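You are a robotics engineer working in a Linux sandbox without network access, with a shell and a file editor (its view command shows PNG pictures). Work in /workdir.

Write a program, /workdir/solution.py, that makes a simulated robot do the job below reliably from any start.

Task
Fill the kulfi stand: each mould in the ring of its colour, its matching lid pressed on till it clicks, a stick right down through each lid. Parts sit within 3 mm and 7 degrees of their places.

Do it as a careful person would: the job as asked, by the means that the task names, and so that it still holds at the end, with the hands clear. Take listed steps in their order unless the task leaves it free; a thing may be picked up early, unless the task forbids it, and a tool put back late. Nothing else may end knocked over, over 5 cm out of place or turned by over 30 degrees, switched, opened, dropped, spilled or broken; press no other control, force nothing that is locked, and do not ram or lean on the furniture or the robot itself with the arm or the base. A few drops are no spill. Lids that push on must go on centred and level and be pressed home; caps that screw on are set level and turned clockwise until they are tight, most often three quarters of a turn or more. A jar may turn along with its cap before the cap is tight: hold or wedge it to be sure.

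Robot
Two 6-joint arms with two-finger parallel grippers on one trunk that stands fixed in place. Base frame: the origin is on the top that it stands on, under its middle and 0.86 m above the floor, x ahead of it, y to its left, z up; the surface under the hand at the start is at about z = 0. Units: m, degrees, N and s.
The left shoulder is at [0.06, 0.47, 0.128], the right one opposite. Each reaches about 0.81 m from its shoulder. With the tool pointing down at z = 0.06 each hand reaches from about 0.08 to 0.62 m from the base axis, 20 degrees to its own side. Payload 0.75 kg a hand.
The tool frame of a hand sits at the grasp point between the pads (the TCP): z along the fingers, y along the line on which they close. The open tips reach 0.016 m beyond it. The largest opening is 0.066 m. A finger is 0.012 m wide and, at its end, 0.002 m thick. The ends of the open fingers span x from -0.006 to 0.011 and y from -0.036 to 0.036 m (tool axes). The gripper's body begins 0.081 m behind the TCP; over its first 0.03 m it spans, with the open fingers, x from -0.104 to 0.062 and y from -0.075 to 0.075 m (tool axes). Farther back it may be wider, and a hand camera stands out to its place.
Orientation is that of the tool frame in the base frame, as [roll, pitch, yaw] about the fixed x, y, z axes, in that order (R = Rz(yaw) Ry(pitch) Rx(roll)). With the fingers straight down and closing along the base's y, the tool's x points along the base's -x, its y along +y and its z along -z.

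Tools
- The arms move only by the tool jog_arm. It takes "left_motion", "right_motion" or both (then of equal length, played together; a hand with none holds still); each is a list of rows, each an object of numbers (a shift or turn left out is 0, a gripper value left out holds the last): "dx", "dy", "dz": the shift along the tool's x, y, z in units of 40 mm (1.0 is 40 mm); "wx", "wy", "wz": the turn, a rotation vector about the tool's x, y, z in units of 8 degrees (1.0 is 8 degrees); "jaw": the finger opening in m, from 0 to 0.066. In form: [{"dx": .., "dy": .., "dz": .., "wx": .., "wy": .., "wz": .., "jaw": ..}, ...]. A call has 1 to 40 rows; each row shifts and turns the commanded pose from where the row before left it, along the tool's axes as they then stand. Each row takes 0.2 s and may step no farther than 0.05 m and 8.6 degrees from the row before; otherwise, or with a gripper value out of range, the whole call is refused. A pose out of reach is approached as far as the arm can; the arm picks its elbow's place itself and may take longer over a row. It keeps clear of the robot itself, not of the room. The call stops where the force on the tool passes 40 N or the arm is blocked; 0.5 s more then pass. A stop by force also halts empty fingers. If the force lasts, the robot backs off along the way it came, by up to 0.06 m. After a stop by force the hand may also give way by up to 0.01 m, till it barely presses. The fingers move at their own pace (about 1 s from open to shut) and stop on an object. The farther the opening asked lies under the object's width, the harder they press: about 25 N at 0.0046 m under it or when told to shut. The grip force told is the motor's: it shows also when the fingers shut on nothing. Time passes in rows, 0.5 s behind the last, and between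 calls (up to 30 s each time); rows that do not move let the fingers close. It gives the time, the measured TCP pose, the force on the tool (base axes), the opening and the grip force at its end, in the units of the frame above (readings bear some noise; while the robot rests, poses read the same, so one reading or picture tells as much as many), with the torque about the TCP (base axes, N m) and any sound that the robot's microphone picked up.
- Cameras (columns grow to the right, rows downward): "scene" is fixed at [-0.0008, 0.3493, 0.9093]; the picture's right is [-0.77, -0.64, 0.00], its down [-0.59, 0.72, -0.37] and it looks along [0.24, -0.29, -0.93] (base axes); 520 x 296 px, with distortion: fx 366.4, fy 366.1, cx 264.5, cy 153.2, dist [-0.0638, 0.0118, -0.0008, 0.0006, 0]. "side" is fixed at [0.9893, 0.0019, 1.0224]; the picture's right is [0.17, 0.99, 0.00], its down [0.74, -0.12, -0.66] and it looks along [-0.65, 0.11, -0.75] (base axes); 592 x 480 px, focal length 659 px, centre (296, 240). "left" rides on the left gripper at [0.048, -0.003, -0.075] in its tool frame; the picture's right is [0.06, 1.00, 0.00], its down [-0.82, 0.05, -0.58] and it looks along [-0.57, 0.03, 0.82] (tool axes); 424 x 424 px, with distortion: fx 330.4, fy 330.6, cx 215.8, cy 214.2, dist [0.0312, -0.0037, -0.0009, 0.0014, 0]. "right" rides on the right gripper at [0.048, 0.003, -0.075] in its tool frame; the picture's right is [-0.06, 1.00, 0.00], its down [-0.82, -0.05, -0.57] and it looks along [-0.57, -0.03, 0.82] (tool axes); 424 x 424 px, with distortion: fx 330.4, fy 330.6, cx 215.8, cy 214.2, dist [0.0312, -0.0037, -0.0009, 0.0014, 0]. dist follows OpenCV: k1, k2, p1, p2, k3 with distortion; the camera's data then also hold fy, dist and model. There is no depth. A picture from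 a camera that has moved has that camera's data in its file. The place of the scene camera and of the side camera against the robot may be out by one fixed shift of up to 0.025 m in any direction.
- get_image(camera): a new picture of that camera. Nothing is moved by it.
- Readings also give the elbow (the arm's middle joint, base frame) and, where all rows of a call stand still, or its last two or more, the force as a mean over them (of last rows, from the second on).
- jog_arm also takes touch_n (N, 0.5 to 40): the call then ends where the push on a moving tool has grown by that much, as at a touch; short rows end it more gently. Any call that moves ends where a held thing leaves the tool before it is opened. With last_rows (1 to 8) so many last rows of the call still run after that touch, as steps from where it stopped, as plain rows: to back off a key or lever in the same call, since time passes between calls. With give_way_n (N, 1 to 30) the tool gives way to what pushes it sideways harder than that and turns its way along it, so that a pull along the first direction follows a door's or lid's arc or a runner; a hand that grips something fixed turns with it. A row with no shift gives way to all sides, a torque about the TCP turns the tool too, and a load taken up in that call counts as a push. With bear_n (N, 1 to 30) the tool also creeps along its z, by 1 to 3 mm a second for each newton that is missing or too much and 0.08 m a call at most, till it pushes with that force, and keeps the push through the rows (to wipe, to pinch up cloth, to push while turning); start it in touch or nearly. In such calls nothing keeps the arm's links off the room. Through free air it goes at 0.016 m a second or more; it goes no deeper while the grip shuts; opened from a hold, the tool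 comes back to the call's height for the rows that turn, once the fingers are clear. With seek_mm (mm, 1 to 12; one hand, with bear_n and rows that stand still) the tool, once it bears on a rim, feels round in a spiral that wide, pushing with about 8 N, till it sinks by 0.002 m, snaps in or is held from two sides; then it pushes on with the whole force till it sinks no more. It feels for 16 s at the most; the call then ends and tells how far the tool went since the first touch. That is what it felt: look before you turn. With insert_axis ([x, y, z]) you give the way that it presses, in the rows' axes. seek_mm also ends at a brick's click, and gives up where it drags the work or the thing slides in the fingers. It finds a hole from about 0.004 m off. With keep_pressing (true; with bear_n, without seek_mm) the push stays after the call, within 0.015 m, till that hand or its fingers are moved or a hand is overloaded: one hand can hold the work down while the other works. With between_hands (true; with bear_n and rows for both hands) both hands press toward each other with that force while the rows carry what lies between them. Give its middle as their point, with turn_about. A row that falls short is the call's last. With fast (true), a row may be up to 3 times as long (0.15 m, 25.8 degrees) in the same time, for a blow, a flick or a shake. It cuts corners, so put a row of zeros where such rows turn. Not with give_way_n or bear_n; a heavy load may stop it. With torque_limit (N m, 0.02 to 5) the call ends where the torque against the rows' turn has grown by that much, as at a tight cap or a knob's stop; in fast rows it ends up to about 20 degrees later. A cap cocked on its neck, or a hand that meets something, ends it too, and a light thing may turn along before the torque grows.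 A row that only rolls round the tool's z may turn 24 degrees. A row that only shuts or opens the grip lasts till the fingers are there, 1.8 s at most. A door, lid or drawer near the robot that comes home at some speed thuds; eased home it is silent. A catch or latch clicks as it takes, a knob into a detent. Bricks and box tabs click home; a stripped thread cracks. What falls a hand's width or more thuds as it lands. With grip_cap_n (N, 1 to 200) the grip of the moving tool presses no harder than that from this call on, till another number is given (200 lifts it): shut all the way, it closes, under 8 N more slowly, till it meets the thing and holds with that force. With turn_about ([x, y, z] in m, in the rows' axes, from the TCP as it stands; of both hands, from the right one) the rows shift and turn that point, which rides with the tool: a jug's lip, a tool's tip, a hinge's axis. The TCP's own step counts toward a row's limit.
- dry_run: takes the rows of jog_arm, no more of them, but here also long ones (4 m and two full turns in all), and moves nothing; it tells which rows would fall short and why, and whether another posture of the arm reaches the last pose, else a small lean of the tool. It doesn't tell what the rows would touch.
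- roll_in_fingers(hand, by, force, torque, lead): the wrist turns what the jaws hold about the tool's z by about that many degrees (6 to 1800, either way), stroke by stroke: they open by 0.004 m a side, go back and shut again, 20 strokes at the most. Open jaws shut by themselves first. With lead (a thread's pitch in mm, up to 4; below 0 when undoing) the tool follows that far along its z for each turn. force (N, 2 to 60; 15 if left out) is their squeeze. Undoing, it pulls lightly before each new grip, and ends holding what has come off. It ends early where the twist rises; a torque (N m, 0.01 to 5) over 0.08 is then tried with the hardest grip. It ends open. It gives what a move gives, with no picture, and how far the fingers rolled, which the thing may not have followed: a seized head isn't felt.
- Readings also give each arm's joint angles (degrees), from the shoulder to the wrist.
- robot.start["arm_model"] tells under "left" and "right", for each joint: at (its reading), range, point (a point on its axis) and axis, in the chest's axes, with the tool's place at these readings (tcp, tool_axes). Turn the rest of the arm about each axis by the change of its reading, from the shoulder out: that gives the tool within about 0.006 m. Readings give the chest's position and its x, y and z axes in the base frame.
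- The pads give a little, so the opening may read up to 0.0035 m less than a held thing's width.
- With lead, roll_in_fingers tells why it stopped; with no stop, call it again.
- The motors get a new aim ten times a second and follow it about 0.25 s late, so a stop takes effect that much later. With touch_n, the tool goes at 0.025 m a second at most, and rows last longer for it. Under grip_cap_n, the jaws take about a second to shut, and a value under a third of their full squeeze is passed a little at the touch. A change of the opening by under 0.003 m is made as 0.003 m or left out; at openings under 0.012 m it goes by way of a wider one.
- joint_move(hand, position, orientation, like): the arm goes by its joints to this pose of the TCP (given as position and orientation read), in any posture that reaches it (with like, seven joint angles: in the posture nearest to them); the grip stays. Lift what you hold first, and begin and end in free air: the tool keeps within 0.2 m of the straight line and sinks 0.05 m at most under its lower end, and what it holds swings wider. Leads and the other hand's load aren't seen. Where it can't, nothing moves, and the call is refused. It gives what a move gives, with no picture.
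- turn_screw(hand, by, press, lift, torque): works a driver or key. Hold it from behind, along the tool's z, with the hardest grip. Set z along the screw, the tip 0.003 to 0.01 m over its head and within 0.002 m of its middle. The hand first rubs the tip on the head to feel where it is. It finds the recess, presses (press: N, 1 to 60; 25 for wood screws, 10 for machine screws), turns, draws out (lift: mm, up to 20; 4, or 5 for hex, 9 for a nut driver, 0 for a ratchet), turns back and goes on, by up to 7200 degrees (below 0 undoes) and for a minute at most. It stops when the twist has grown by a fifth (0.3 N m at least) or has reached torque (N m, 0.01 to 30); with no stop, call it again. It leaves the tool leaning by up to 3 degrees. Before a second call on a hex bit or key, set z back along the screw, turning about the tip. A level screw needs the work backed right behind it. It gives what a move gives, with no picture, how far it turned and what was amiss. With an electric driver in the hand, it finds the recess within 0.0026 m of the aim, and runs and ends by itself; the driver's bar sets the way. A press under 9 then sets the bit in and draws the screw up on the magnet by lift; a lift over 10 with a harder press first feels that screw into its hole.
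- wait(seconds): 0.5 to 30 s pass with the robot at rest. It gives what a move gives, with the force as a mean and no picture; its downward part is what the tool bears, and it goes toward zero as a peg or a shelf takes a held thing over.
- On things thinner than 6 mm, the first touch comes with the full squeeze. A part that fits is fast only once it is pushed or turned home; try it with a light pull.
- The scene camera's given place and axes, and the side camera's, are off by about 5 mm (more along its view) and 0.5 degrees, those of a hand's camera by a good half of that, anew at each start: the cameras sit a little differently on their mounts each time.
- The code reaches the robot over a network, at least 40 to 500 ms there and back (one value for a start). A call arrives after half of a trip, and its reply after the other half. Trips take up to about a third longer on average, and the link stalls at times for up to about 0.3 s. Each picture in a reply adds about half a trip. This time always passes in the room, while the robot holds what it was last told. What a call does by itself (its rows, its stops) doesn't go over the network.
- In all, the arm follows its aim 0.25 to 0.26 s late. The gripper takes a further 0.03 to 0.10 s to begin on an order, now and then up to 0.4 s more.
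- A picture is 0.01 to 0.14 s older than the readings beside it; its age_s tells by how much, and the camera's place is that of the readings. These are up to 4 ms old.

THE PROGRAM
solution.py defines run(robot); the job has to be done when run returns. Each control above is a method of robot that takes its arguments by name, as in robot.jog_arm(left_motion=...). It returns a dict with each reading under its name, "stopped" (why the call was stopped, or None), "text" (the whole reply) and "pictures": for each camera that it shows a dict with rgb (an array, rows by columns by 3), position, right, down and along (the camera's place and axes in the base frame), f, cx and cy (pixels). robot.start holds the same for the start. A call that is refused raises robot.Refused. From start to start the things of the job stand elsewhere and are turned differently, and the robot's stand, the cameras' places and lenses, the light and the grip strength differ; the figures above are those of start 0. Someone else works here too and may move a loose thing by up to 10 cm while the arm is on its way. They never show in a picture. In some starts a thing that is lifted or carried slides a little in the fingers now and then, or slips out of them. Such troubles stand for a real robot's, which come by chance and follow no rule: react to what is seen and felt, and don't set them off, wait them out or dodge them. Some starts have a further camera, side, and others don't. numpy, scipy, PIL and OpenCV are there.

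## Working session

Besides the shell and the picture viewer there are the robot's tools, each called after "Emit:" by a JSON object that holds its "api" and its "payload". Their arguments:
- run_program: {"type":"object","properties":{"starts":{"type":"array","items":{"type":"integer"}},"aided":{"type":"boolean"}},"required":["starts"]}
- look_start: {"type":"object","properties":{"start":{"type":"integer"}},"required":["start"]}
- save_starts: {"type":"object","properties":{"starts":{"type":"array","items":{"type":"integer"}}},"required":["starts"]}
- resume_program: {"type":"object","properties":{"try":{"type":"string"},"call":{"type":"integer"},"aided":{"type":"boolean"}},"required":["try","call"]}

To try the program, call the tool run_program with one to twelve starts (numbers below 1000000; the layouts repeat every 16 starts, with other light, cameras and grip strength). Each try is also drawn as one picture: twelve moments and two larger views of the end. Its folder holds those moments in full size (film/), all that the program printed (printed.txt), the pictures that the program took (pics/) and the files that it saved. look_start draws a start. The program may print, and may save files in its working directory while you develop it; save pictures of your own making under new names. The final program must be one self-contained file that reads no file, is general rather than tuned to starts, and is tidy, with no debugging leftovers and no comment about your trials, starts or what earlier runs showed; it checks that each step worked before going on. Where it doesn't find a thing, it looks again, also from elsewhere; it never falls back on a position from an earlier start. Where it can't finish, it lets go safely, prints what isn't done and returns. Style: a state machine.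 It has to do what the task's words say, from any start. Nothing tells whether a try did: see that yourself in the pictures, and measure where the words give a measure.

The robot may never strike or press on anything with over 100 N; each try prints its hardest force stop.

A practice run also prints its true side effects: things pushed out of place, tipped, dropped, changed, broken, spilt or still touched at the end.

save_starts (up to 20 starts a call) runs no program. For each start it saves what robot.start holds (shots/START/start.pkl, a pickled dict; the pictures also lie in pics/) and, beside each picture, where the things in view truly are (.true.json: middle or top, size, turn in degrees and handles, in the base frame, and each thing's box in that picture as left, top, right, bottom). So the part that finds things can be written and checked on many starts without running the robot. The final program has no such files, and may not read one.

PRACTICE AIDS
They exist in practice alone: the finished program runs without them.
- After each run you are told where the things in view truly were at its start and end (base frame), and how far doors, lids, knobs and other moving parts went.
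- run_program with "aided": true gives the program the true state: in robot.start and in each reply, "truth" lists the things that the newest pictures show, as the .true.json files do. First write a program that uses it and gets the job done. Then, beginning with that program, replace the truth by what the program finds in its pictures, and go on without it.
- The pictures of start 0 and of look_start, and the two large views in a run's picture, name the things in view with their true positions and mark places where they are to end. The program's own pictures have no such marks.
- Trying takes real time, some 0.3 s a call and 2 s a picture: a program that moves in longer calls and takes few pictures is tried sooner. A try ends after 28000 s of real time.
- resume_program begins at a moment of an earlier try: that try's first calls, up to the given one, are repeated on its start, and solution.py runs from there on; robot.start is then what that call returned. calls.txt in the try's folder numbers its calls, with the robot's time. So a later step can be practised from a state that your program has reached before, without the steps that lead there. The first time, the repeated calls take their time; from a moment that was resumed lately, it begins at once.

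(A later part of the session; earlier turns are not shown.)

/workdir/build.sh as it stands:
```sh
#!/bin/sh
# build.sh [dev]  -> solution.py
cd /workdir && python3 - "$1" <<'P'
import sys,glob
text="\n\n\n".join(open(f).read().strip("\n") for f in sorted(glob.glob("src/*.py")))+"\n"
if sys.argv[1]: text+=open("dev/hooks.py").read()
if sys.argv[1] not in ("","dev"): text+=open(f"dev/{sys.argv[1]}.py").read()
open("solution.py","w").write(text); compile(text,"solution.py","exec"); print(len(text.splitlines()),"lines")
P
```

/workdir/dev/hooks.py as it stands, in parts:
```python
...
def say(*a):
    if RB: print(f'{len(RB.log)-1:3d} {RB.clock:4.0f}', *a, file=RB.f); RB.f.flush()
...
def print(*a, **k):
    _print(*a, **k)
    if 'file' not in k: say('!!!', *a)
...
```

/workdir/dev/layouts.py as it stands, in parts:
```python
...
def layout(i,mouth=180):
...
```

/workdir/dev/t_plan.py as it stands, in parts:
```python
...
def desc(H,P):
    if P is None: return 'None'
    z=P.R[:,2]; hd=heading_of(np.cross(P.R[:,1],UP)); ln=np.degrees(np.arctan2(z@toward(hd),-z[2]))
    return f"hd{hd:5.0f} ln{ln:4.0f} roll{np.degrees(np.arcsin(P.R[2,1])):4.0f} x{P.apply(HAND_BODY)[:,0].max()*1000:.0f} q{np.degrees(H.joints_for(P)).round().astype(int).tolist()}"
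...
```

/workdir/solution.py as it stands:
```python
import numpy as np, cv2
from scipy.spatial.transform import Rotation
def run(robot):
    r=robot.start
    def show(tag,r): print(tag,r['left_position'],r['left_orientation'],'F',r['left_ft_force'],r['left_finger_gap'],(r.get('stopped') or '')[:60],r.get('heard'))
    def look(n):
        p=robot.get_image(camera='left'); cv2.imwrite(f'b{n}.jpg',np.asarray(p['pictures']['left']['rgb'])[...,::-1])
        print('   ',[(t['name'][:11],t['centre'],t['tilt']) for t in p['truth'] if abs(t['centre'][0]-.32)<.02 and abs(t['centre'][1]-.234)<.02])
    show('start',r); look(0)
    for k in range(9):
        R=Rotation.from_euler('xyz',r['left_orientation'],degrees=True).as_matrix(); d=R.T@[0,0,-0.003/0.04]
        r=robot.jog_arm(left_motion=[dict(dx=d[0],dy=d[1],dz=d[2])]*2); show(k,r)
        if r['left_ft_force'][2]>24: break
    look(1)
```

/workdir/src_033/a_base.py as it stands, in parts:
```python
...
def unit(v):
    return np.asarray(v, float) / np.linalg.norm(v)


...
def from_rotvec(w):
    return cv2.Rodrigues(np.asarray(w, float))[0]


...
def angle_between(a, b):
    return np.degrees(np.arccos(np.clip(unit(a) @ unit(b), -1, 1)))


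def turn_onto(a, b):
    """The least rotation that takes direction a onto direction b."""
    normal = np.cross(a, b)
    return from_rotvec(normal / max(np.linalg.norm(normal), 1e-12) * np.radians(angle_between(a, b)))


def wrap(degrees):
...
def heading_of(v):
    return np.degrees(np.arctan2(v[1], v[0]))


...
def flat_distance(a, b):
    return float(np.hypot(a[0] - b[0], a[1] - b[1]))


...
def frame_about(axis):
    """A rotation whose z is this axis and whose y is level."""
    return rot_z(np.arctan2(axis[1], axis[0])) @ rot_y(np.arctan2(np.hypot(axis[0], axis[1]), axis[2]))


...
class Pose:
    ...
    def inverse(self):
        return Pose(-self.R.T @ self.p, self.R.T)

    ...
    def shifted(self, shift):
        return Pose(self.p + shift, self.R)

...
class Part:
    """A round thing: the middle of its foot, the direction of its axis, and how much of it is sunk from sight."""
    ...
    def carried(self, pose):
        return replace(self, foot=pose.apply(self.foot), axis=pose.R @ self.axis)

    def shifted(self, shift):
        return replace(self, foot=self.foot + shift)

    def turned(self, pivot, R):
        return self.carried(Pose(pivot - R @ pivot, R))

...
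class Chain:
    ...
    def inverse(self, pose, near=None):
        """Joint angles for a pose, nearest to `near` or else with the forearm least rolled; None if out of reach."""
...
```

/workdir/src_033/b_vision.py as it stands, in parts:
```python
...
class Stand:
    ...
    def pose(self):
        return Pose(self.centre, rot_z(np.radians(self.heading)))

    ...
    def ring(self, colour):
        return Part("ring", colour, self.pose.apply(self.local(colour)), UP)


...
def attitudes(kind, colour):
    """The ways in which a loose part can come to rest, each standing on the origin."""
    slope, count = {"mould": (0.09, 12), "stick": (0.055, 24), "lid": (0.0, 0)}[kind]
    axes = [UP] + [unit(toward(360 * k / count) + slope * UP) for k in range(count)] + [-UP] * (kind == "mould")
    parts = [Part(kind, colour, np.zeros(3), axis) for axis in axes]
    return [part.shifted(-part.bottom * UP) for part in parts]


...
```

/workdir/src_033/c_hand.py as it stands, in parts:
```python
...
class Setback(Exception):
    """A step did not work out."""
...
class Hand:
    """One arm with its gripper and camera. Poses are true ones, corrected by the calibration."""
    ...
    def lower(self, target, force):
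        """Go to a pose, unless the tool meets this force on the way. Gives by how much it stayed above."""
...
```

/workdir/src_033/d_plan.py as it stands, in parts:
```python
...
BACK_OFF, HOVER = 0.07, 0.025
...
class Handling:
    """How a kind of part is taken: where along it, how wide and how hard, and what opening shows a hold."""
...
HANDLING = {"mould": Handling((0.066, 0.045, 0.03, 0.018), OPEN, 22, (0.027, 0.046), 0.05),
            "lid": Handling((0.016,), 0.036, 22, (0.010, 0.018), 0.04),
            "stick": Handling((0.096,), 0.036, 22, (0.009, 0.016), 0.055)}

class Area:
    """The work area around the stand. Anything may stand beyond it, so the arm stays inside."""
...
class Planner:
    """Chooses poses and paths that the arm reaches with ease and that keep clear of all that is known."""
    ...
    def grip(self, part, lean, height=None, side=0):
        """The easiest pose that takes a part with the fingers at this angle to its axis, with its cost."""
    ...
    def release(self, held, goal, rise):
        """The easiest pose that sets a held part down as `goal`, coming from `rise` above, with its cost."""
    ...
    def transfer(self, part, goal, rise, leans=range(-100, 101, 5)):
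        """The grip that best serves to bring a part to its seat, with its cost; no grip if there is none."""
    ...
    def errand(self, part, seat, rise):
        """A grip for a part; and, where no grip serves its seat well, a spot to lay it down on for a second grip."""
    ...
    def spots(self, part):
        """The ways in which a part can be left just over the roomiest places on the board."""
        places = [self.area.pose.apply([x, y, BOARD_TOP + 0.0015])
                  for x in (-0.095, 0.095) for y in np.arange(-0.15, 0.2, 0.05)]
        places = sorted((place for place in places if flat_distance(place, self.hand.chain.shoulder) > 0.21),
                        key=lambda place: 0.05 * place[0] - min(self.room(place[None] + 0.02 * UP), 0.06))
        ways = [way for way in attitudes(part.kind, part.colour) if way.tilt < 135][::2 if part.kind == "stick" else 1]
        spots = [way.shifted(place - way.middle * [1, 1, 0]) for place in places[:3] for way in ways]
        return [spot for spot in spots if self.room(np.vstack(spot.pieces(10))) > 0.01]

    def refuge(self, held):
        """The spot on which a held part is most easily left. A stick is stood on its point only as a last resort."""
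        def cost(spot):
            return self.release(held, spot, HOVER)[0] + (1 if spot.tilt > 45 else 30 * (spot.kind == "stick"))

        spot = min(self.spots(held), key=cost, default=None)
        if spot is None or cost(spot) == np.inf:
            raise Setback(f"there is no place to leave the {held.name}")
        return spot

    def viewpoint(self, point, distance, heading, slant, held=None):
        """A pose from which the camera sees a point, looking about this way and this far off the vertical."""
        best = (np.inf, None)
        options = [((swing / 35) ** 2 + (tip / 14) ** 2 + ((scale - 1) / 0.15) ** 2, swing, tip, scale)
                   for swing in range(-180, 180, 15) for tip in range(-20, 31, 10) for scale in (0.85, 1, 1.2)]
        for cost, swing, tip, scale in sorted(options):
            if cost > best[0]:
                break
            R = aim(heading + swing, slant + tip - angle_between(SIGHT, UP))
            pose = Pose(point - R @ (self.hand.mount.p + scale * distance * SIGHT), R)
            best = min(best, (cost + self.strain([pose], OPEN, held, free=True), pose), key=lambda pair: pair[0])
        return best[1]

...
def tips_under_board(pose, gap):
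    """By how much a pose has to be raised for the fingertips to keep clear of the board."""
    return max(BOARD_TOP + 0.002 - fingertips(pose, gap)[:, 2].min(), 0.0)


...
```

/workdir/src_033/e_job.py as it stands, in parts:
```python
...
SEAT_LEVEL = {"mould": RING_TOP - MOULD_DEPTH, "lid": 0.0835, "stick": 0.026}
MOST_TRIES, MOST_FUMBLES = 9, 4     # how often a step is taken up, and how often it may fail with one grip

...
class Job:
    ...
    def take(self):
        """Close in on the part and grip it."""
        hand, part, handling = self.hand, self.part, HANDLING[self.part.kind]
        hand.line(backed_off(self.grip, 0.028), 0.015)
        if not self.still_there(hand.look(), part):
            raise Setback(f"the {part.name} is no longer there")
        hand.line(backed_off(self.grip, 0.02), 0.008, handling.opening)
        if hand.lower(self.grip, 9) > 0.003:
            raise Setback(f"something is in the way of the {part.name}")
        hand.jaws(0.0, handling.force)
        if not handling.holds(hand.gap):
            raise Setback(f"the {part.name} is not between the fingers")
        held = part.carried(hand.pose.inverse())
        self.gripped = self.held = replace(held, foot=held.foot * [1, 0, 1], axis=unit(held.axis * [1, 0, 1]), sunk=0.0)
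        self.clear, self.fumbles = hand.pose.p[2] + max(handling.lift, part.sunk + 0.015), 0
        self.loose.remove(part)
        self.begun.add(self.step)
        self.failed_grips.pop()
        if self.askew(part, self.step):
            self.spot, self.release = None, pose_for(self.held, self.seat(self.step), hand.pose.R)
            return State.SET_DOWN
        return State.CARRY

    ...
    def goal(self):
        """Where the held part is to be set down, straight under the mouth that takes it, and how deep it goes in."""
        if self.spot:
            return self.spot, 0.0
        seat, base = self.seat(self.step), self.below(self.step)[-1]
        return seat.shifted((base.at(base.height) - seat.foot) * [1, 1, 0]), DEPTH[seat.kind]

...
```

```bash
cd /workdir && python3 - <<'E'
import re
def sub(f,a,b):
    s=open(f).read(); assert s.count(a)==1,(f,a,s.count(a)); open(f,'w').write(s.replace(a,b))
sub('src/d_plan.py','"stick": Handling((0.096,)','"stick": Handling((0.099,)')
sub('src/d_plan.py','''        """The spot on which a held part is most easily left. A stick is stood on its point only as a last resort."""
        def cost(spot):
            return self.release(held, spot, HOVER)[0] + (1 if spot.tilt > 45 else 30 * (spot.kind == "stick"))
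''','''        """The spot on which a held part is most easily left and taken anew. Only at need is a stick stood up."""
        def cost(spot):
            anew = min(20, *(self.grip(spot, lean)[0] for lean in (0, -60, 60)))
            return self.release(held, spot, HOVER)[0] + anew + (1 if spot.tilt > 45 else 50 * (spot.kind == "stick"))
''')
sub('src/e_job.py','''        if hand.lower(self.grip, 9) > 0.003:
            raise''','''        hand.lower(self.grip, 9)
        if (self.grip.p - hand.pose.p) @ self.grip.R[:, 2] > 0.0065:
            raise''')
sub('src/e_job.py','''MOST_TRIES, MOST_FUMBLES''','''SETTING = {"mould": (9, 0.005), "lid": (9, 0.006), "stick": (16, 0.012)}   # the push, and how far short it may end
MOST_TRIES, MOST_FUMBLES''')
sub('src/e_job.py','''        if self.spot:
            hand.lower(self.release.shifted(tips_under_board(self.release, HANDLING[kind].opening) * UP), 8)
        elif hand.lower(self.release.shifted(-0.001 * (kind == "stick") * UP), 16 if kind == "stick" else 9) > 0.005:
''','''        force, shortfall = SETTING[kind]
        if self.spot:
            hand.lower(self.release.shifted(tips_under_board(self.release, HANDLING[kind].opening) * UP), 8)
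        elif hand.lower(self.release.shifted(-0.001 * (kind == "stick") * UP), force) > shortfall:
''')
E
./build.sh dev; ls dev; cat dev/t_plan*.py 2>/dev/null | head -80
```

```text
1738 lines
__pycache__
ba.pkl
ba.py
base.py
casts.py
em.py
exp.py
forces.py
forces2.py
geo.py
giveup.py
held.py
held2.py
hooks.py
inject.py
kin.py
layouts.py
m1.png
m2.png
mont.py
ov.sh
replay.py
rerun.py
slides.py
t1.py
t_cal.py
t_cam.py
t_cast.py
t_cast0.py
t_dbg.py
t_desc.py
t_dry.py
t_dry2.py
t_end.py
t_exam.py
t_floor.py
t_fric.py
t_gain.py
t_held.py
t_held2.py
t_in.py
t_lean.py
t_lowered.py
t_lying.py
t_mask.py
t_miss.py
t_noise.py
t_plan.py
t_resurvey.py
t_show.py
t_spot.py
t_stand.py
t_stops.py
t_survey.py
t_tip.py
t_tip2.py
t_tour.py
t_tour2.py
unused.py
vis.py
from layouts import *
import time
def desc(H,P):
    if P is None: return 'None'
    z=P.R[:,2]; hd=heading_of(np.cross(P.R[:,1],UP)); ln=np.degrees(np.arctan2(z@toward(hd),-z[2]))
    return f"hd{hd:5.0f} ln{ln:4.0f} roll{np.degrees(np.arcsin(P.R[2,1])):4.0f} x{P.apply(HAND_BODY)[:,0].max()*1000:.0f} q{np.degrees(H.joints_for(P)).round().astype(int).tolist()}"
RISE={k:DEPTH[k]+HOVER for k in DEPTH}
for i in map(int,sys.argv[1:]):
    s,H,S,parts=layout(i); A=Area(S); holders=[replace(p,kind='holder',sunk=0.) for p in parts if p.kind=='stick']; seated=[]
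    print('layout',i)
    order=sorted([p for p in parts if p.kind=='mould'],key=lambda p:p.tilt>45)+[p for p in parts if p.kind=='lid']+[p for p in parts if p.kind=='stick'][::-1]
    k=0
    for p in order:
        col=p.colour
        if p.kind=='stick': col=COLOURS[::-1][k]; k+=1
        z={'mould':.0175,'lid':.0835,'stick':.026}[p.kind]; goal=Part(p.kind,p.colour,S.ring(col).foot*[1,1,0]+z*UP,UP,0.0 if p.kind=='lid' else DEPTH[p.kind])
        parts.remove(p); A.take_in(p); t=time.time()
        Pl=Planner(H,A,parts+[q for q in seated if flat_distance(q.foot,goal.foot)>.01]+holders)
        cost,G=Pl.transfer(p,goal,RISE[p.kind]); R=None
        if G is not None: R=Pl.release(p.carried(G.inverse()),goal,RISE[p.kind])[1]
        if p.kind=="mould" and cost>10:
            try:
                G2,spot=Pl.errand(p,goal,RISE[p.kind]); print('     relay',desc(H,G2),None if spot is None else ((spot.middle*1000).round(),round(heading_of(spot.axis)),desc(H,Pl.transfer(spot,goal,RISE[p.kind])[1])))
            except Setback as e: print('     !!',e)
        if cost>4.0 or len(sys.argv)<3: print(f"  {p.name:12s} {(p.middle*1000).round()} t{p.tilt:3.0f} c{cost:5.1f} {desc(H,G)} -> {desc(H,R)} {time.time()-t:.1f}s")
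        seated.append(goal)
```

```bash
cd /workdir/dev && cat layouts.py | head -40; cat t_spot.py | head -60; (time python3 t_plan.py 0 1 2 3 4 5 6 7 8 9 10 11 12 13 14 15) 2>&1 | grep -E "layout|stick|!!|real|Error" | cut -c1-200
```

```text
from exp import *
import json
def things(i):
    T={}
    for c in('scene','side','left','right'):
        for t in json.load(open(f'/workdir/shots/{i}/pics/000_{c}.true.json'))['things']: T[(t['name'],tuple(t['centre']))]=t
    return list(T.values())
def layout(i,mouth=180):
    s=pickle.load(open(f'/workdir/shots/{i}/start.pkl','rb')); parts=[]; T=things(i)
    y0=round([t for t in T if t['name']=='kulfi stick'][0]['centre'][1]+.224,2)
    for t in T:
        w=t['name'].split(); c=np.array(t['centre'])
        if t['name'].endswith('kulfi mould'):
            ax=UP if t['tilt']<45 else unit(toward(mouth if np.isscalar(mouth) else mouth.get((i,w[0]),180))+0.1*UP); parts.append(Part('mould',w[0],c-ax*.0375,ax))
        elif t['name'].endswith('mould lid'):
            ax=rot_y(np.radians(t['tilt']))@UP; parts.append(Part('lid',w[0],c-ax*.0115,ax))
    parts+=[Part('stick','wood',np.array([x,y0-.224,.008]),UP,HOLDER_DEPTH) for x in(.236,.296,.356,.416)]
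    S=Stand(np.array([.32,y0,RING_TOP]),90,dict(zip(COLOURS,[-1.5,-.5,.5,1.5])))
    class R: start=s
    return s,Hand(R,'left'),S,parts
from layouts import *
exec(open('t_plan.py').read().split("RISE=")[0].split("import time")[1])
for i in (7,0):
    s,H,S,parts=layout(i); A=Area(S); holders=[p.foot for p in parts if p.kind=='stick']
    p=[q for q in parts if q.name=='yellow mould'][0]
    rest=[q for q in parts if q.kind!='mould']+[Part('mould',c,S.ring(c).foot*[1,1,0]+.0175*UP,UP,MOULD_DEPTH) for c in COLOURS if c!='yellow']
    Pl=Planner(H,A,rest,holders); goal=Part('mould','yellow',S.ring('yellow').foot*[1,1,0]+.0175*UP,UP,MOULD_DEPTH)
    out=[]
    for x in (.225,.13):
      for y in S.centre[1]+np.array([-.1,0,.1]):
        for r in attitudes('mould','yellow')[1:]:
            sp=r.shifted(np.array([x,y,BOARD_TOP if x>.2 else 0])-r.middle*[1,1,0])
            c,G=Pl.transfer(sp,goal,.0625,(-50,-40,-30,30,40,50))
            if G is not None: out.append((c,x,y,heading_of(sp.axis),desc(H,G)))
    for o in sorted(out)[:10]: print(i,'%.1f %.3f %.2f %4.0f %s'%o)
layout 0
AttributeError: type object 'R' has no attribute 'dry_run'
real	0m2.859s
```

```bash
cd /workdir/dev && cat >> layouts.py <<'E'
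Hand.reaches=lambda s,t: True
E
(time python3 t_plan.py 0 1 2 3 4 5 6 7 8 9 10 11 12 13 14 15) 2>&1 | grep -E "layout|stick|!!|real|Error" | cut -c1-200
cat > t_refuge.py <<'E'
# every way of holding a part -> refuge spot -> can an errand be planned from there?
from layouts import *
import time
exec(open('t_plan.py').read().split("RISE=")[0].split("import time")[1])
RISE={k:DEPTH[k]+HOVER for k in DEPTH}
for i in map(int,sys.argv[2:]):
    s,H,S,parts=layout(i); A=Area(S); holders=[replace(p,kind='holder',sunk=0.) for p in parts if p.kind=='stick']
    kind=sys.argv[1]
    def seat(k,c): return Part(k,'wood' if k=='stick' else c,S.ring(c).foot*[1,1,0]+SEAT_LEVEL[k]*UP,UP,0.0 if k=='lid' else DEPTH[k])
    for col in ('blue','red'):
        seated=[seat(k,c) for k in KINDS[:KINDS.index(kind)+1] for c in COLOURS if (k,c)!=(kind,col)]
        loose=[p for p in parts if KINDS.index(p.kind)>KINDS.index(kind)]
        for lean in {'stick':(0,-15,25,50),'mould':(0,-55,30,60),'lid':(0,20)}[kind]:
            p=Part(kind,'wood' if kind=='stick' else col,np.zeros(3),UP)
            G=Pose(p.at(HANDLING[kind].height)-aim(0,lean)@GRIP_POINT,aim(0,lean)); held=p.carried(G.inverse())
            t=time.time()
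            try:
                spot=Planner(H,A,loose+seated+holders).refuge(held); dt=time.time()-t
                Pl=Planner(H,A,loose+holders+[q for q in seated if flat_distance(q.foot,seat(kind,col).foot)>.01])
                c=Pl.transfer(spot,seat(kind,col),RISE[kind])[0]
                txt=f'{(spot.middle*1000).round()} hd {heading_of(spot.axis):.0f} tilt {spot.tilt:.0f} {dt:.1f}s cost {c:.1f}'
                G2,sp=Pl.errand(spot,seat(kind,col),RISE[kind]); txt+=' '+desc(H,G2)+(' RELAY' if sp else '')
            except Setback as e: txt=f'!! {e}'
            print(i,col,lean,txt)
E
python3 t_refuge.py stick 3 7 10 | cut -c1-170
```

```text
layout 0
layout 1
layout 2
layout 3
layout 4
layout 5
layout 6
layout 7
  stick        [356. -74.  62.] t  0 c  4.3 hd  150 ln -50 roll   0 x354 q[71, 33, 79, -53, 39, -105] -> hd -135 ln -50 roll   0 x341 q[70, 20, 97, -44, 90, -54] 0.9s
layout 8
layout 9
layout 10
layout 11
layout 12
layout 13
layout 14
  stick        [356. -74.  62.] t  0 c  4.3 hd  150 ln -50 roll   0 x354 q[71, 33, 79, -53, 39, -105] -> hd -135 ln -50 roll   0 x341 q[70, 20, 97, -44, 90, -54] 1.0s
layout 15
real	2m25.920s
3 blue 0 !! there is no place to leave the stick
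3 blue -15 [225. 200.  64.] hd 0 tilt 0 1.4s cost 0.0 hd  -60 ln  -5 roll   0 x314 q[59, 0, 113, 0, 72, -1]
3 blue 25 [225. 200.  64.] hd 0 tilt 0 1.1s cost 0.0 hd  -60 ln  -5 roll   0 x314 q[59, 0, 113, 0, 72, -1]
3 blue 50 [225. 100.  15.] hd -135 tilt 87 1.1s cost 2.6 hd   45 ln  37 roll   0 x239 q[84, 36, 82, -28, 87, 137]
3 red 0 !! there is no place to leave the stick
3 red -15 [225. 150.  64.] hd 0 tilt 0 1.2s cost 0.0 hd  -60 ln  -5 roll   0 x314 q[63, 8, 103, 0, 75, 3]
3 red 25 [225. 200.  64.] hd 0 tilt 0 1.2s cost 0.0 hd  -60 ln  -5 roll   0 x314 q[59, 0, 113, 0, 72, -1]
3 red 50 [225. 100.  15.] hd -135 tilt 87 1.2s cost 2.5 hd   45 ln  37 roll   0 x239 q[84, 36, 82, -28, 87, 137]
7 blue 0 !! there is no place to leave the stick
7 blue -15 [225. 150.  64.] hd 0 tilt 0 1.5s cost 0.0 hd  -60 ln   5 roll   0 x305 q[63, 1, 111, 0, 63, 3]
7 blue 25 [225. 150.  64.] hd 0 tilt 0 1.1s cost 0.0 hd  -60 ln   5 roll   0 x305 q[63, 1, 111, 0, 63, 3]
7 blue 50 [225. 100.  15.] hd -135 tilt 87 1.1s cost 2.6 hd   45 ln  37 roll   0 x239 q[84, 36, 82, -28, 87, 137]
7 red 0 !! there is no place to leave the stick
7 red -15 [225. 100.  64.] hd 0 tilt 0 1.2s cost 0.0 hd  -60 ln  -5 roll   0 x314 q[66, 16, 91, 1, 78, 6]
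7 red 25 [225. 150.  64.] hd 0 tilt 0 1.1s cost 0.0 hd  -60 ln  -5 roll   0 x314 q[63, 8, 103, 0, 75, 3]
7 red 50 [225. 100.  15.] hd -135 tilt 87 1.1s cost 2.5 hd   45 ln  37 roll   0 x239 q[84, 36, 82, -28, 87, 137]
10 blue 0 !! there is no place to leave the stick
10 blue -15 [225. 300.  64.] hd 0 tilt 0 1.5s cost 0.0 hd  -45 ln  -5 roll   0 x330 q[46, -14, 128, 0, 71, 1]
10 blue 25 [225. 200.  64.] hd 0 tilt 0 1.2s cost 0.0 hd  -60 ln  -5 roll   0 x314 q[59, 0, 113, 0, 72, -1]
10 blue 50 [225. 200.  15.] hd -135 tilt 87 1.2s cost 2.5 hd   45 ln  37 roll   0 x239 q[83, 21, 110, -29, 76, 142]
10 red 0 !! there is no place to leave the stick
10 red -15 [225. 200.  64.] hd 0 tilt 0 1.2s cost 0.0 hd  -60 ln  -5 roll   0 x314 q[59, 0, 113, 0, 72, -1]
10 red 25 [225. 200.  64.] hd 0 tilt 0 1.3s cost 0.0 hd  -60 ln  -5 roll   0 x314 q[59, 0, 113, 0, 72, -1]
10 red 50 [225. 200.  15.] hd -135 tilt 87 1.3s cost 2.4 hd   45 ln  37 roll   0 x239 q[83, 21, 110, -29, 76, 142]
```

```bash
cd /workdir && python3 - <<'E'
def sub(f,a,b):
    s=open(f).read(); assert s.count(a)==1,(f,a,s.count(a)); open(f,'w').write(s.replace(a,b))
s=open('src/d_plan.py').read()
a=s.index('    def refuge'); b=s.index('    def viewpoint')
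s=s[:a]+'''    def refuge(self, held):
        """The spot on which a held part is most easily left and taken anew. At need, a stick is let go aslant."""
        options = []
        for spot in self.spots(held):
            anew = min(20, *(self.grip(spot, lean)[0] for lean in (0, -60, 60))) + (spot.tilt > 45)
            for slant in (0, 20, 40) if held.kind == "stick" else (0,):
                left = spot.turned(spot.foot, from_rotvec(-np.radians(slant) * frame_about(spot.axis)[:, 1]))
                options.append((self.release(held, left, HOVER)[0] + anew + slant / 2, left))
        cost, spot = min(options, key=lambda pair: pair[0], default=(np.inf, None))
        if cost == np.inf:
            raise Setback(f"there is no place to leave the {held.name}")
        return spot

'''+s[b:]
open('src/d_plan.py','w').write(s)
sub('src/d_plan.py','''        ways = [way for way in attitudes(part.kind, part.colour) if way.tilt < 135][::2 if part.kind == "stick" else 1]
''','''        ways = [way for way in attitudes(part.kind, part.colour) if way.tilt < 135]
        ways = ways[2::2] if part.kind == "stick" else ways
''')
sub('src/a_base.py','''    normal = np.cross(a, b)
    return from_rotvec(normal / max(np.linalg.norm(normal), 1e-12) * np.radians(angle_between(a, b)))
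''','''    normal = np.cross(a, b)
    normal = unit(normal) if np.linalg.norm(normal) > 1e-9 else frame_about(a)[:, 1]
    return from_rotvec(normal * np.radians(angle_between(a, b)))
''')
sub('src/e_job.py','MOST_TRIES, MOST_FUMBLES = 9, 4 ','MOST_TRIES, MOST_FUMBLES = 9, 6 ')
E
cd dev; (python3 t_refuge.py stick 3 7 10 | cut -c1-170) ; python3 t_refuge.py mould 3 10 | cut -c1-170;  python3 t_refuge.py lid 3 10 | cut -c1-170
```

```text
3 blue 0 [228.  97.  33.] hd 135 tilt 67 2.2s cost 2.1 hd  -45 ln  17 roll   0 x275 q[72, 3, 123, -12, 40, 35]
3 blue -15 [228. 103.  33.] hd -135 tilt 67 2.1s cost 2.4 hd   45 ln  17 roll   0 x275 q[77, 24, 92, -15, 74, 128]
3 blue 25 [228. 203.  33.] hd -135 tilt 67 2.1s cost 2.4 hd   45 ln  17 roll   0 x275 q[74, 8, 116, -16, 65, 127]
3 blue 50 [225. 100.  15.] hd -135 tilt 87 2.0s cost 2.6 hd   45 ln  37 roll   0 x239 q[84, 36, 82, -28, 87, 137]
3 red 0 [228.  97.  33.] hd 135 tilt 67 2.2s cost 2.1 hd  -45 ln  17 roll   0 x275 q[72, 3, 123, -12, 40, 35]
3 red -15 [228. 103.  33.] hd -135 tilt 67 2.1s cost 2.3 hd   45 ln  17 roll   0 x275 q[77, 24, 92, -15, 74, 128]
3 red 25 [228. 203.  33.] hd -135 tilt 67 2.1s cost 2.3 hd   45 ln  17 roll   0 x275 q[74, 8, 116, -16, 65, 127]
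3 red 50 [225. 100.  15.] hd -135 tilt 87 2.0s cost 2.5 hd   45 ln  37 roll   0 x239 q[84, 36, 82, -28, 87, 137]
7 blue 0 [228.  47.  33.] hd 135 tilt 67 2.0s cost 2.2 hd  -45 ln  17 roll   0 x275 q[74, 11, 112, -12, 43, 37]
7 blue -15 [228. 103.  33.] hd -135 tilt 67 2.0s cost 2.5 hd   45 ln  17 roll   0 x275 q[77, 24, 92, -15, 74, 128]
7 blue 25 [228.  53.  33.] hd -135 tilt 67 2.0s cost 2.5 hd   45 ln  17 roll   0 x275 q[79, 33, 77, -14, 80, 127]
7 blue 50 [225. 100.  15.] hd -135 tilt 87 1.9s cost 2.6 hd   45 ln  37 roll   0 x239 q[84, 36, 82, -28, 87, 137]
7 red 0 [228.  47.  33.] hd 135 tilt 67 2.0s cost 2.1 hd  -45 ln  17 roll   0 x275 q[74, 11, 112, -12, 43, 37]
7 red -15 [228. 103.  33.] hd -135 tilt 67 2.0s cost 2.4 hd   45 ln  17 roll   0 x275 q[77, 24, 92, -15, 74, 128]
7 red 25 [228.  53.  33.] hd -135 tilt 67 1.9s cost 2.4 hd   45 ln  17 roll   0 x275 q[79, 33, 77, -14, 80, 127]
7 red 50 [225. 100.  15.] hd -135 tilt 87 1.9s cost 2.5 hd   45 ln  37 roll   0 x239 q[84, 36, 82, -28, 87, 137]
10 blue 0 [228. 303.  33.] hd -135 tilt 67 2.6s cost 2.2 hd   45 ln  17 roll   0 x275 q[67, -8, 136, -18, 60, 123]
10 blue -15 [228. 253.  33.] hd -135 tilt 67 2.3s cost 2.2 hd   45 ln  17 roll   0 x275 q[71, 0, 126, -17, 62, 125]
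10 blue 25 [228. 203.  33.] hd -135 tilt 67 2.3s cost 2.2 hd   45 ln  17 roll   0 x275 q[74, 8, 116, -16, 65, 127]
10 blue 50 [225. 200.  15.] hd -135 tilt 87 2.1s cost 2.5 hd   45 ln  37 roll   0 x239 q[83, 21, 110, -29, 76, 142]
10 red 0 [228. 303.  33.] hd -135 tilt 67 2.6s cost 2.2 hd   45 ln  17 roll   0 x275 q[67, -8, 136, -18, 60, 123]
10 red -15 [228. 253.  33.] hd -135 tilt 67 2.3s cost 2.2 hd   45 ln  17 roll   0 x275 q[71, 0, 126, -17, 62, 125]
10 red 25 [228. 203.  33.] hd -135 tilt 67 2.3s cost 2.2 hd   45 ln  17 roll   0 x275 q[74, 8, 116, -16, 65, 127]
10 red 50 [225. 200.  15.] hd -135 tilt 87 2.1s cost 2.4 hd   45 ln  37 roll   0 x239 q[83, 21, 110, -29, 76, 142]
3 blue 0 [225. 200.  47.] hd 0 tilt 0 2.5s cost 0.1 hd  -60 ln   0 roll   0 x309 q[59, 0, 120, 0, 60, -1]
3 blue -55 [225. 200.  47.] hd 0 tilt 0 2.2s cost 0.1 hd  -60 ln   0 roll   0 x309 q[59, 0, 120, 0, 60, -1]
3 blue 30 [225. 100.  47.] hd 0 tilt 0 2.2s cost 0.1 hd  -60 ln   0 roll   0 x309 q[66, 15, 99, 0, 66, 6]
3 blue 60 [225. 200.  47.] hd 0 tilt 0 2.3s cost 0.1 hd  -60 ln   0 roll   0 x309 q[59, 0, 120, 0, 60, -1]
3 red 0 [225. 200.  47.] hd 0 tilt 0 2.5s cost 0.1 hd  -60 ln   0 roll   0 x309 q[59, 0, 120, 0, 60, -1]
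3 red -55 [225. 200.  47.] hd 0 tilt 0 2.2s cost 0.1 hd  -60 ln   0 roll   0 x309 q[59, 0, 120, 0, 60, -1]
3 red 30 [225. 100.  47.] hd 0 tilt 0 2.1s cost 0.1 hd  -60 ln   0 roll   0 x309 q[66, 15, 99, 0, 66, 6]
3 red 60 [225. 200.  47.] hd 0 tilt 0 2.2s cost 0.1 hd  -60 ln   0 roll   0 x309 q[59, 0, 120, 0, 60, -1]
10 blue 0 [225. 300.  47.] hd 0 tilt 0 2.4s cost 0.1 hd  -45 ln   0 roll   0 x322 q[46, -15, 135, 0, 59, 1]
10 blue -55 [225. 300.  47.] hd 0 tilt 0 2.2s cost 0.1 hd  -45 ln   0 roll   0 x322 q[46, -15, 135, 0, 59, 1]
10 blue 30 [225. 250.  47.] hd 0 tilt 0 2.1s cost 0.1 hd  -60 ln   0 roll   0 x309 q[53, -8, 128, 0, 59, -7]
10 blue 60 [225. 300.  47.] hd 0 tilt 0 2.2s cost 0.1 hd  -45 ln   0 roll   0 x322 q[46, -15, 135, 0, 59, 1]
10 red 0 [225. 300.  47.] hd 0 tilt 0 2.3s cost 0.1 hd  -45 ln   0 roll   0 x322 q[46, -15, 135, 0, 59, 1]
10 red -55 [225. 300.  47.] hd 0 tilt 0 2.2s cost 0.1 hd  -45 ln   0 roll   0 x322 q[46, -15, 135, 0, 59, 1]
10 red 30 [225. 250.  47.] hd 0 tilt 0 2.1s cost 0.1 hd  -60 ln   0 roll   0 x309 q[53, -8, 128, 0, 59, -7]
10 red 60 [225. 300.  47.] hd 0 tilt 0 2.2s cost 0.1 hd  -45 ln   0 roll   0 x322 q[46, -15, 135, 0, 59, 1]
3 blue 0 [225. 100.  21.] hd 0 tilt 0 0.6s cost 0.0 hd  -45 ln   5 roll   0 x316 q[67, 16, 107, -2, 52, 23]
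3 blue 20 [225. 100.  21.] hd 0 tilt 0 0.6s cost 0.0 hd  -45 ln   5 roll   0 x316 q[67, 16, 107, -2, 52, 23]
3 red 0 [225. 150.  21.] hd 0 tilt 0 0.6s cost 0.1 hd  -45 ln  10 roll   0 x310 q[64, 6, 122, -5, 43, 23]
3 red 20 [225. 100.  21.] hd 0 tilt 0 0.6s cost 0.0 hd  -45 ln   5 roll   0 x316 q[67, 16, 107, -2, 52, 23]
10 blue 0 [225. 200.  21.] hd 0 tilt 0 0.6s cost 0.0 hd  -45 ln   5 roll   0 x316 q[59, 2, 127, -2, 46, 15]
10 blue 20 [225. 200.  21.] hd 0 tilt 0 0.6s cost 0.0 hd  -45 ln   5 roll   0 x316 q[59, 2, 127, -2, 46, 15]
10 red 0 [225. 250.  21.] hd 0 tilt 0 0.6s cost 0.1 hd  -45 ln  10 roll   0 x310 q[54, -8, 139, -3, 39, 11]
10 red 20 [225. 200.  21.] hd 0 tilt 0 0.6s cost 0.0 hd  -45 ln   5 roll   0 x316 q[59, 2, 127, -2, 46, 15]
```

```bash
cd /workdir && cat > dev/refuge.py <<'E'

# ---- practice only: have some parts laid down and taken anew
_carry = Job.carry
def _carry_refuge(j):
    if j.step in (('stick', 'red'), ('stick', 'green'), ('lid', 'yellow')) and j.tries[j.step] == 1 and not j.spot:
        j.fumbles = max(j.fumbles, MOST_FUMBLES); say('INJECT refuge')
    return _carry(j)
Job.carry = _carry_refuge
E
./build.sh refuge
```

```text
1750 lines
```

Emit:
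{"api": "run_program", "payload": {"starts": [57203,3014], "aided": true}}

```text
start 57203: the program ran to its end; ended at 991 s after 497 calls; force stops 0; side effects: none; picture: runs/036_start57203/film.png
truly, at the start (base frame, m): red kulfi mould middle [0.209, 0.131, 0.046], turned -54.0 degrees; kulfi stick middle [0.236, -0.024, 0.062], turned -90.0 degrees; yellow kulfi mould middle [0.126, 0.294, 0.019], turned 60.0 degrees; kulfi stick middle [0.296, -0.024, 0.062], turned -90.0 degrees; green kulfi mould middle [0.177, 0.008, 0.046], turned 102.0 degrees; kulfi stick middle [0.356, -0.024, 0.062], turned -90.0 degrees; blue kulfi mould middle [0.138, 0.222, 0.019], turned 91.0 degrees; kulfi stick middle [0.416, -0.025, 0.062], turned -90.0 degrees; red mould lid middle [0.375, 0.424, 0.02], turned 70.0 degrees; yellow mould lid middle [0.438, 0.041, 0.02], turned -117.0 degrees; green mould lid middle [0.265, 0.415, 0.02], turned -90.0 degrees; blue mould lid middle [0.461, 0.327, 0.02], turned 70.0 degrees; spice box lid middle [0.3, -0.53, 0.072], turned -90.0 degrees; round spice box middle [0.3, -0.53, 0.028], turned -90.0 degrees; peanut meal bowl middle [0.2, -0.34, 0.019], turned -90.0 degrees; kulfi stand middle [0.32, 0.2, 0.032], turned -90.0 degrees
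truly, at the end (base frame, m): red kulfi mould middle [0.32, 0.302, 0.055], turned -22.0 degrees; kulfi stick middle [0.321, 0.097, 0.08], turned 168.0 degrees; yellow kulfi mould middle [0.321, 0.233, 0.055], turned -151.0 degrees; kulfi stick middle [0.321, 0.233, 0.08], turned -74.0 degrees; green kulfi mould middle [0.32, 0.165, 0.055], turned 115.0 degrees; kulfi stick middle [0.319, 0.302, 0.08], turned -73.0 degrees; blue kulfi mould middle [0.321, 0.097, 0.055], turned -82.0 degrees; kulfi stick middle [0.32, 0.165, 0.08], turned 76.0 degrees; red mould lid middle [0.32, 0.302, 0.095], turned 53.0 degrees; yellow mould lid middle [0.321, 0.233, 0.095], turned -111.0 degrees; green mould lid middle [0.32, 0.165, 0.095], turned -117.0 degrees; blue mould lid middle [0.321, 0.097, 0.095], turned -132.0 degrees; spice box lid middle [0.3, -0.53, 0.072], turned -90.0 degrees; rolling pin middle [0.35, 0.535, 0.019], turned -90.0 degrees; round spice box middle [0.3, -0.53, 0.028], turned -90.0 degrees; peanut meal bowl middle [0.2, -0.34, 0.019], turned -90.0 degrees
truly, parts that move: lime press lever turns from 0 (shut) to 100 (open) degrees: 100 at the start, 100 to 100 on the way, 100 at the end; coffee mill crank turns from 0 (shut) to 360 (open) degrees: 0 at the start, 0 to 0 on the way, 0 at the end; coconut scraper crank turns from 0 (shut) to 360 (open) degrees: 0 at the start, 0 to 0 on the way, 0 at the end
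The stand is filled.

start 3014: the program ran to its end; ended at 889 s after 484 calls; force stops 0; side effects: none; picture: runs/036_start3014/film.png
truly, at the start (base frame, m): red kulfi mould middle [0.22, 0.155, 0.046], turned -90.0 degrees; kulfi stick middle [0.236, -0.024, 0.062], turned -90.0 degrees; yellow kulfi mould middle [0.138, 0.287, 0.018], turned -89.0 degrees; kulfi stick middle [0.296, -0.024, 0.062], turned -90.0 degrees; green kulfi mould middle [0.226, 0.043, 0.046], turned 21.0 degrees; kulfi stick middle [0.356, -0.024, 0.062], turned -90.0 degrees; blue kulfi mould middle [0.236, 0.243, 0.046], turned -90.0 degrees; kulfi stick middle [0.416, -0.024, 0.062], turned -90.0 degrees; red mould lid middle [0.355, 0.415, 0.02], turned -90.0 degrees; yellow mould lid middle [0.487, 0.086, 0.017], turned -102.0 degrees; green mould lid middle [0.265, 0.415, 0.02], turned -90.0 degrees; blue mould lid middle [0.422, 0.299, 0.02], turned 101.0 degrees; coconut scraper crank middle [0.46, -0.177, 0.11], turned to 0.0 degrees (shut 0.0, open 360.0); grey parts board middle [0.325, 0.2, 0.024], turned -90.0 degrees; kulfi stand middle [0.32, 0.2, 0.032], turned -90.0 degrees; coconut half middle [0.24, -0.24, 0.025], turned -90.0 degrees
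truly, at the end (base frame, m): red kulfi mould middle [0.32, 0.301, 0.055], turned -56.0 degrees; kulfi stick middle [0.32, 0.098, 0.08], turned -164.0 degrees; yellow kulfi mould middle [0.32, 0.233, 0.055], turned 90.0 degrees; kulfi stick middle [0.32, 0.233, 0.08], turned -63.0 degrees; green kulfi mould middle [0.32, 0.166, 0.055], turned 45.0 degrees; kulfi stick middle [0.32, 0.301, 0.08], turned -49.0 degrees; blue kulfi mould middle [0.32, 0.098, 0.055], turned -108.0 degrees; kulfi stick middle [0.32, 0.166, 0.08], turned 48.0 degrees; red mould lid middle [0.32, 0.301, 0.095], turned -105.0 degrees; yellow mould lid middle [0.32, 0.233, 0.095], turned -67.0 degrees; green mould lid middle [0.32, 0.166, 0.095], turned -146.0 degrees; blue mould lid middle [0.32, 0.098, 0.095], turned 129.0 degrees; spice box lid middle [0.3, -0.53, 0.072], turned -90.0 degrees; round spice box middle [0.3, -0.53, 0.028], turned -90.0 degrees; rolling pin middle [0.35, 0.535, 0.019], turned -90.0 degrees; peanut meal bowl middle [0.2, -0.34, 0.019], turned -90.0 degrees
truly, parts that move: coconut scraper crank turns from 0 (shut) to 360 (open) degrees: 0 at the start, 0 to 0 on the way, 0 at the end; lime press lever turns from 0 (shut) to 100 (open) degrees: 100 at the start, 100 to 100 on the way, 100 at the end; coffee mill crank turns from 0 (shut) to 360 (open) degrees: 0 at the start, 0 to 0 on the way, 0 at the end
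The stand is filled.
```

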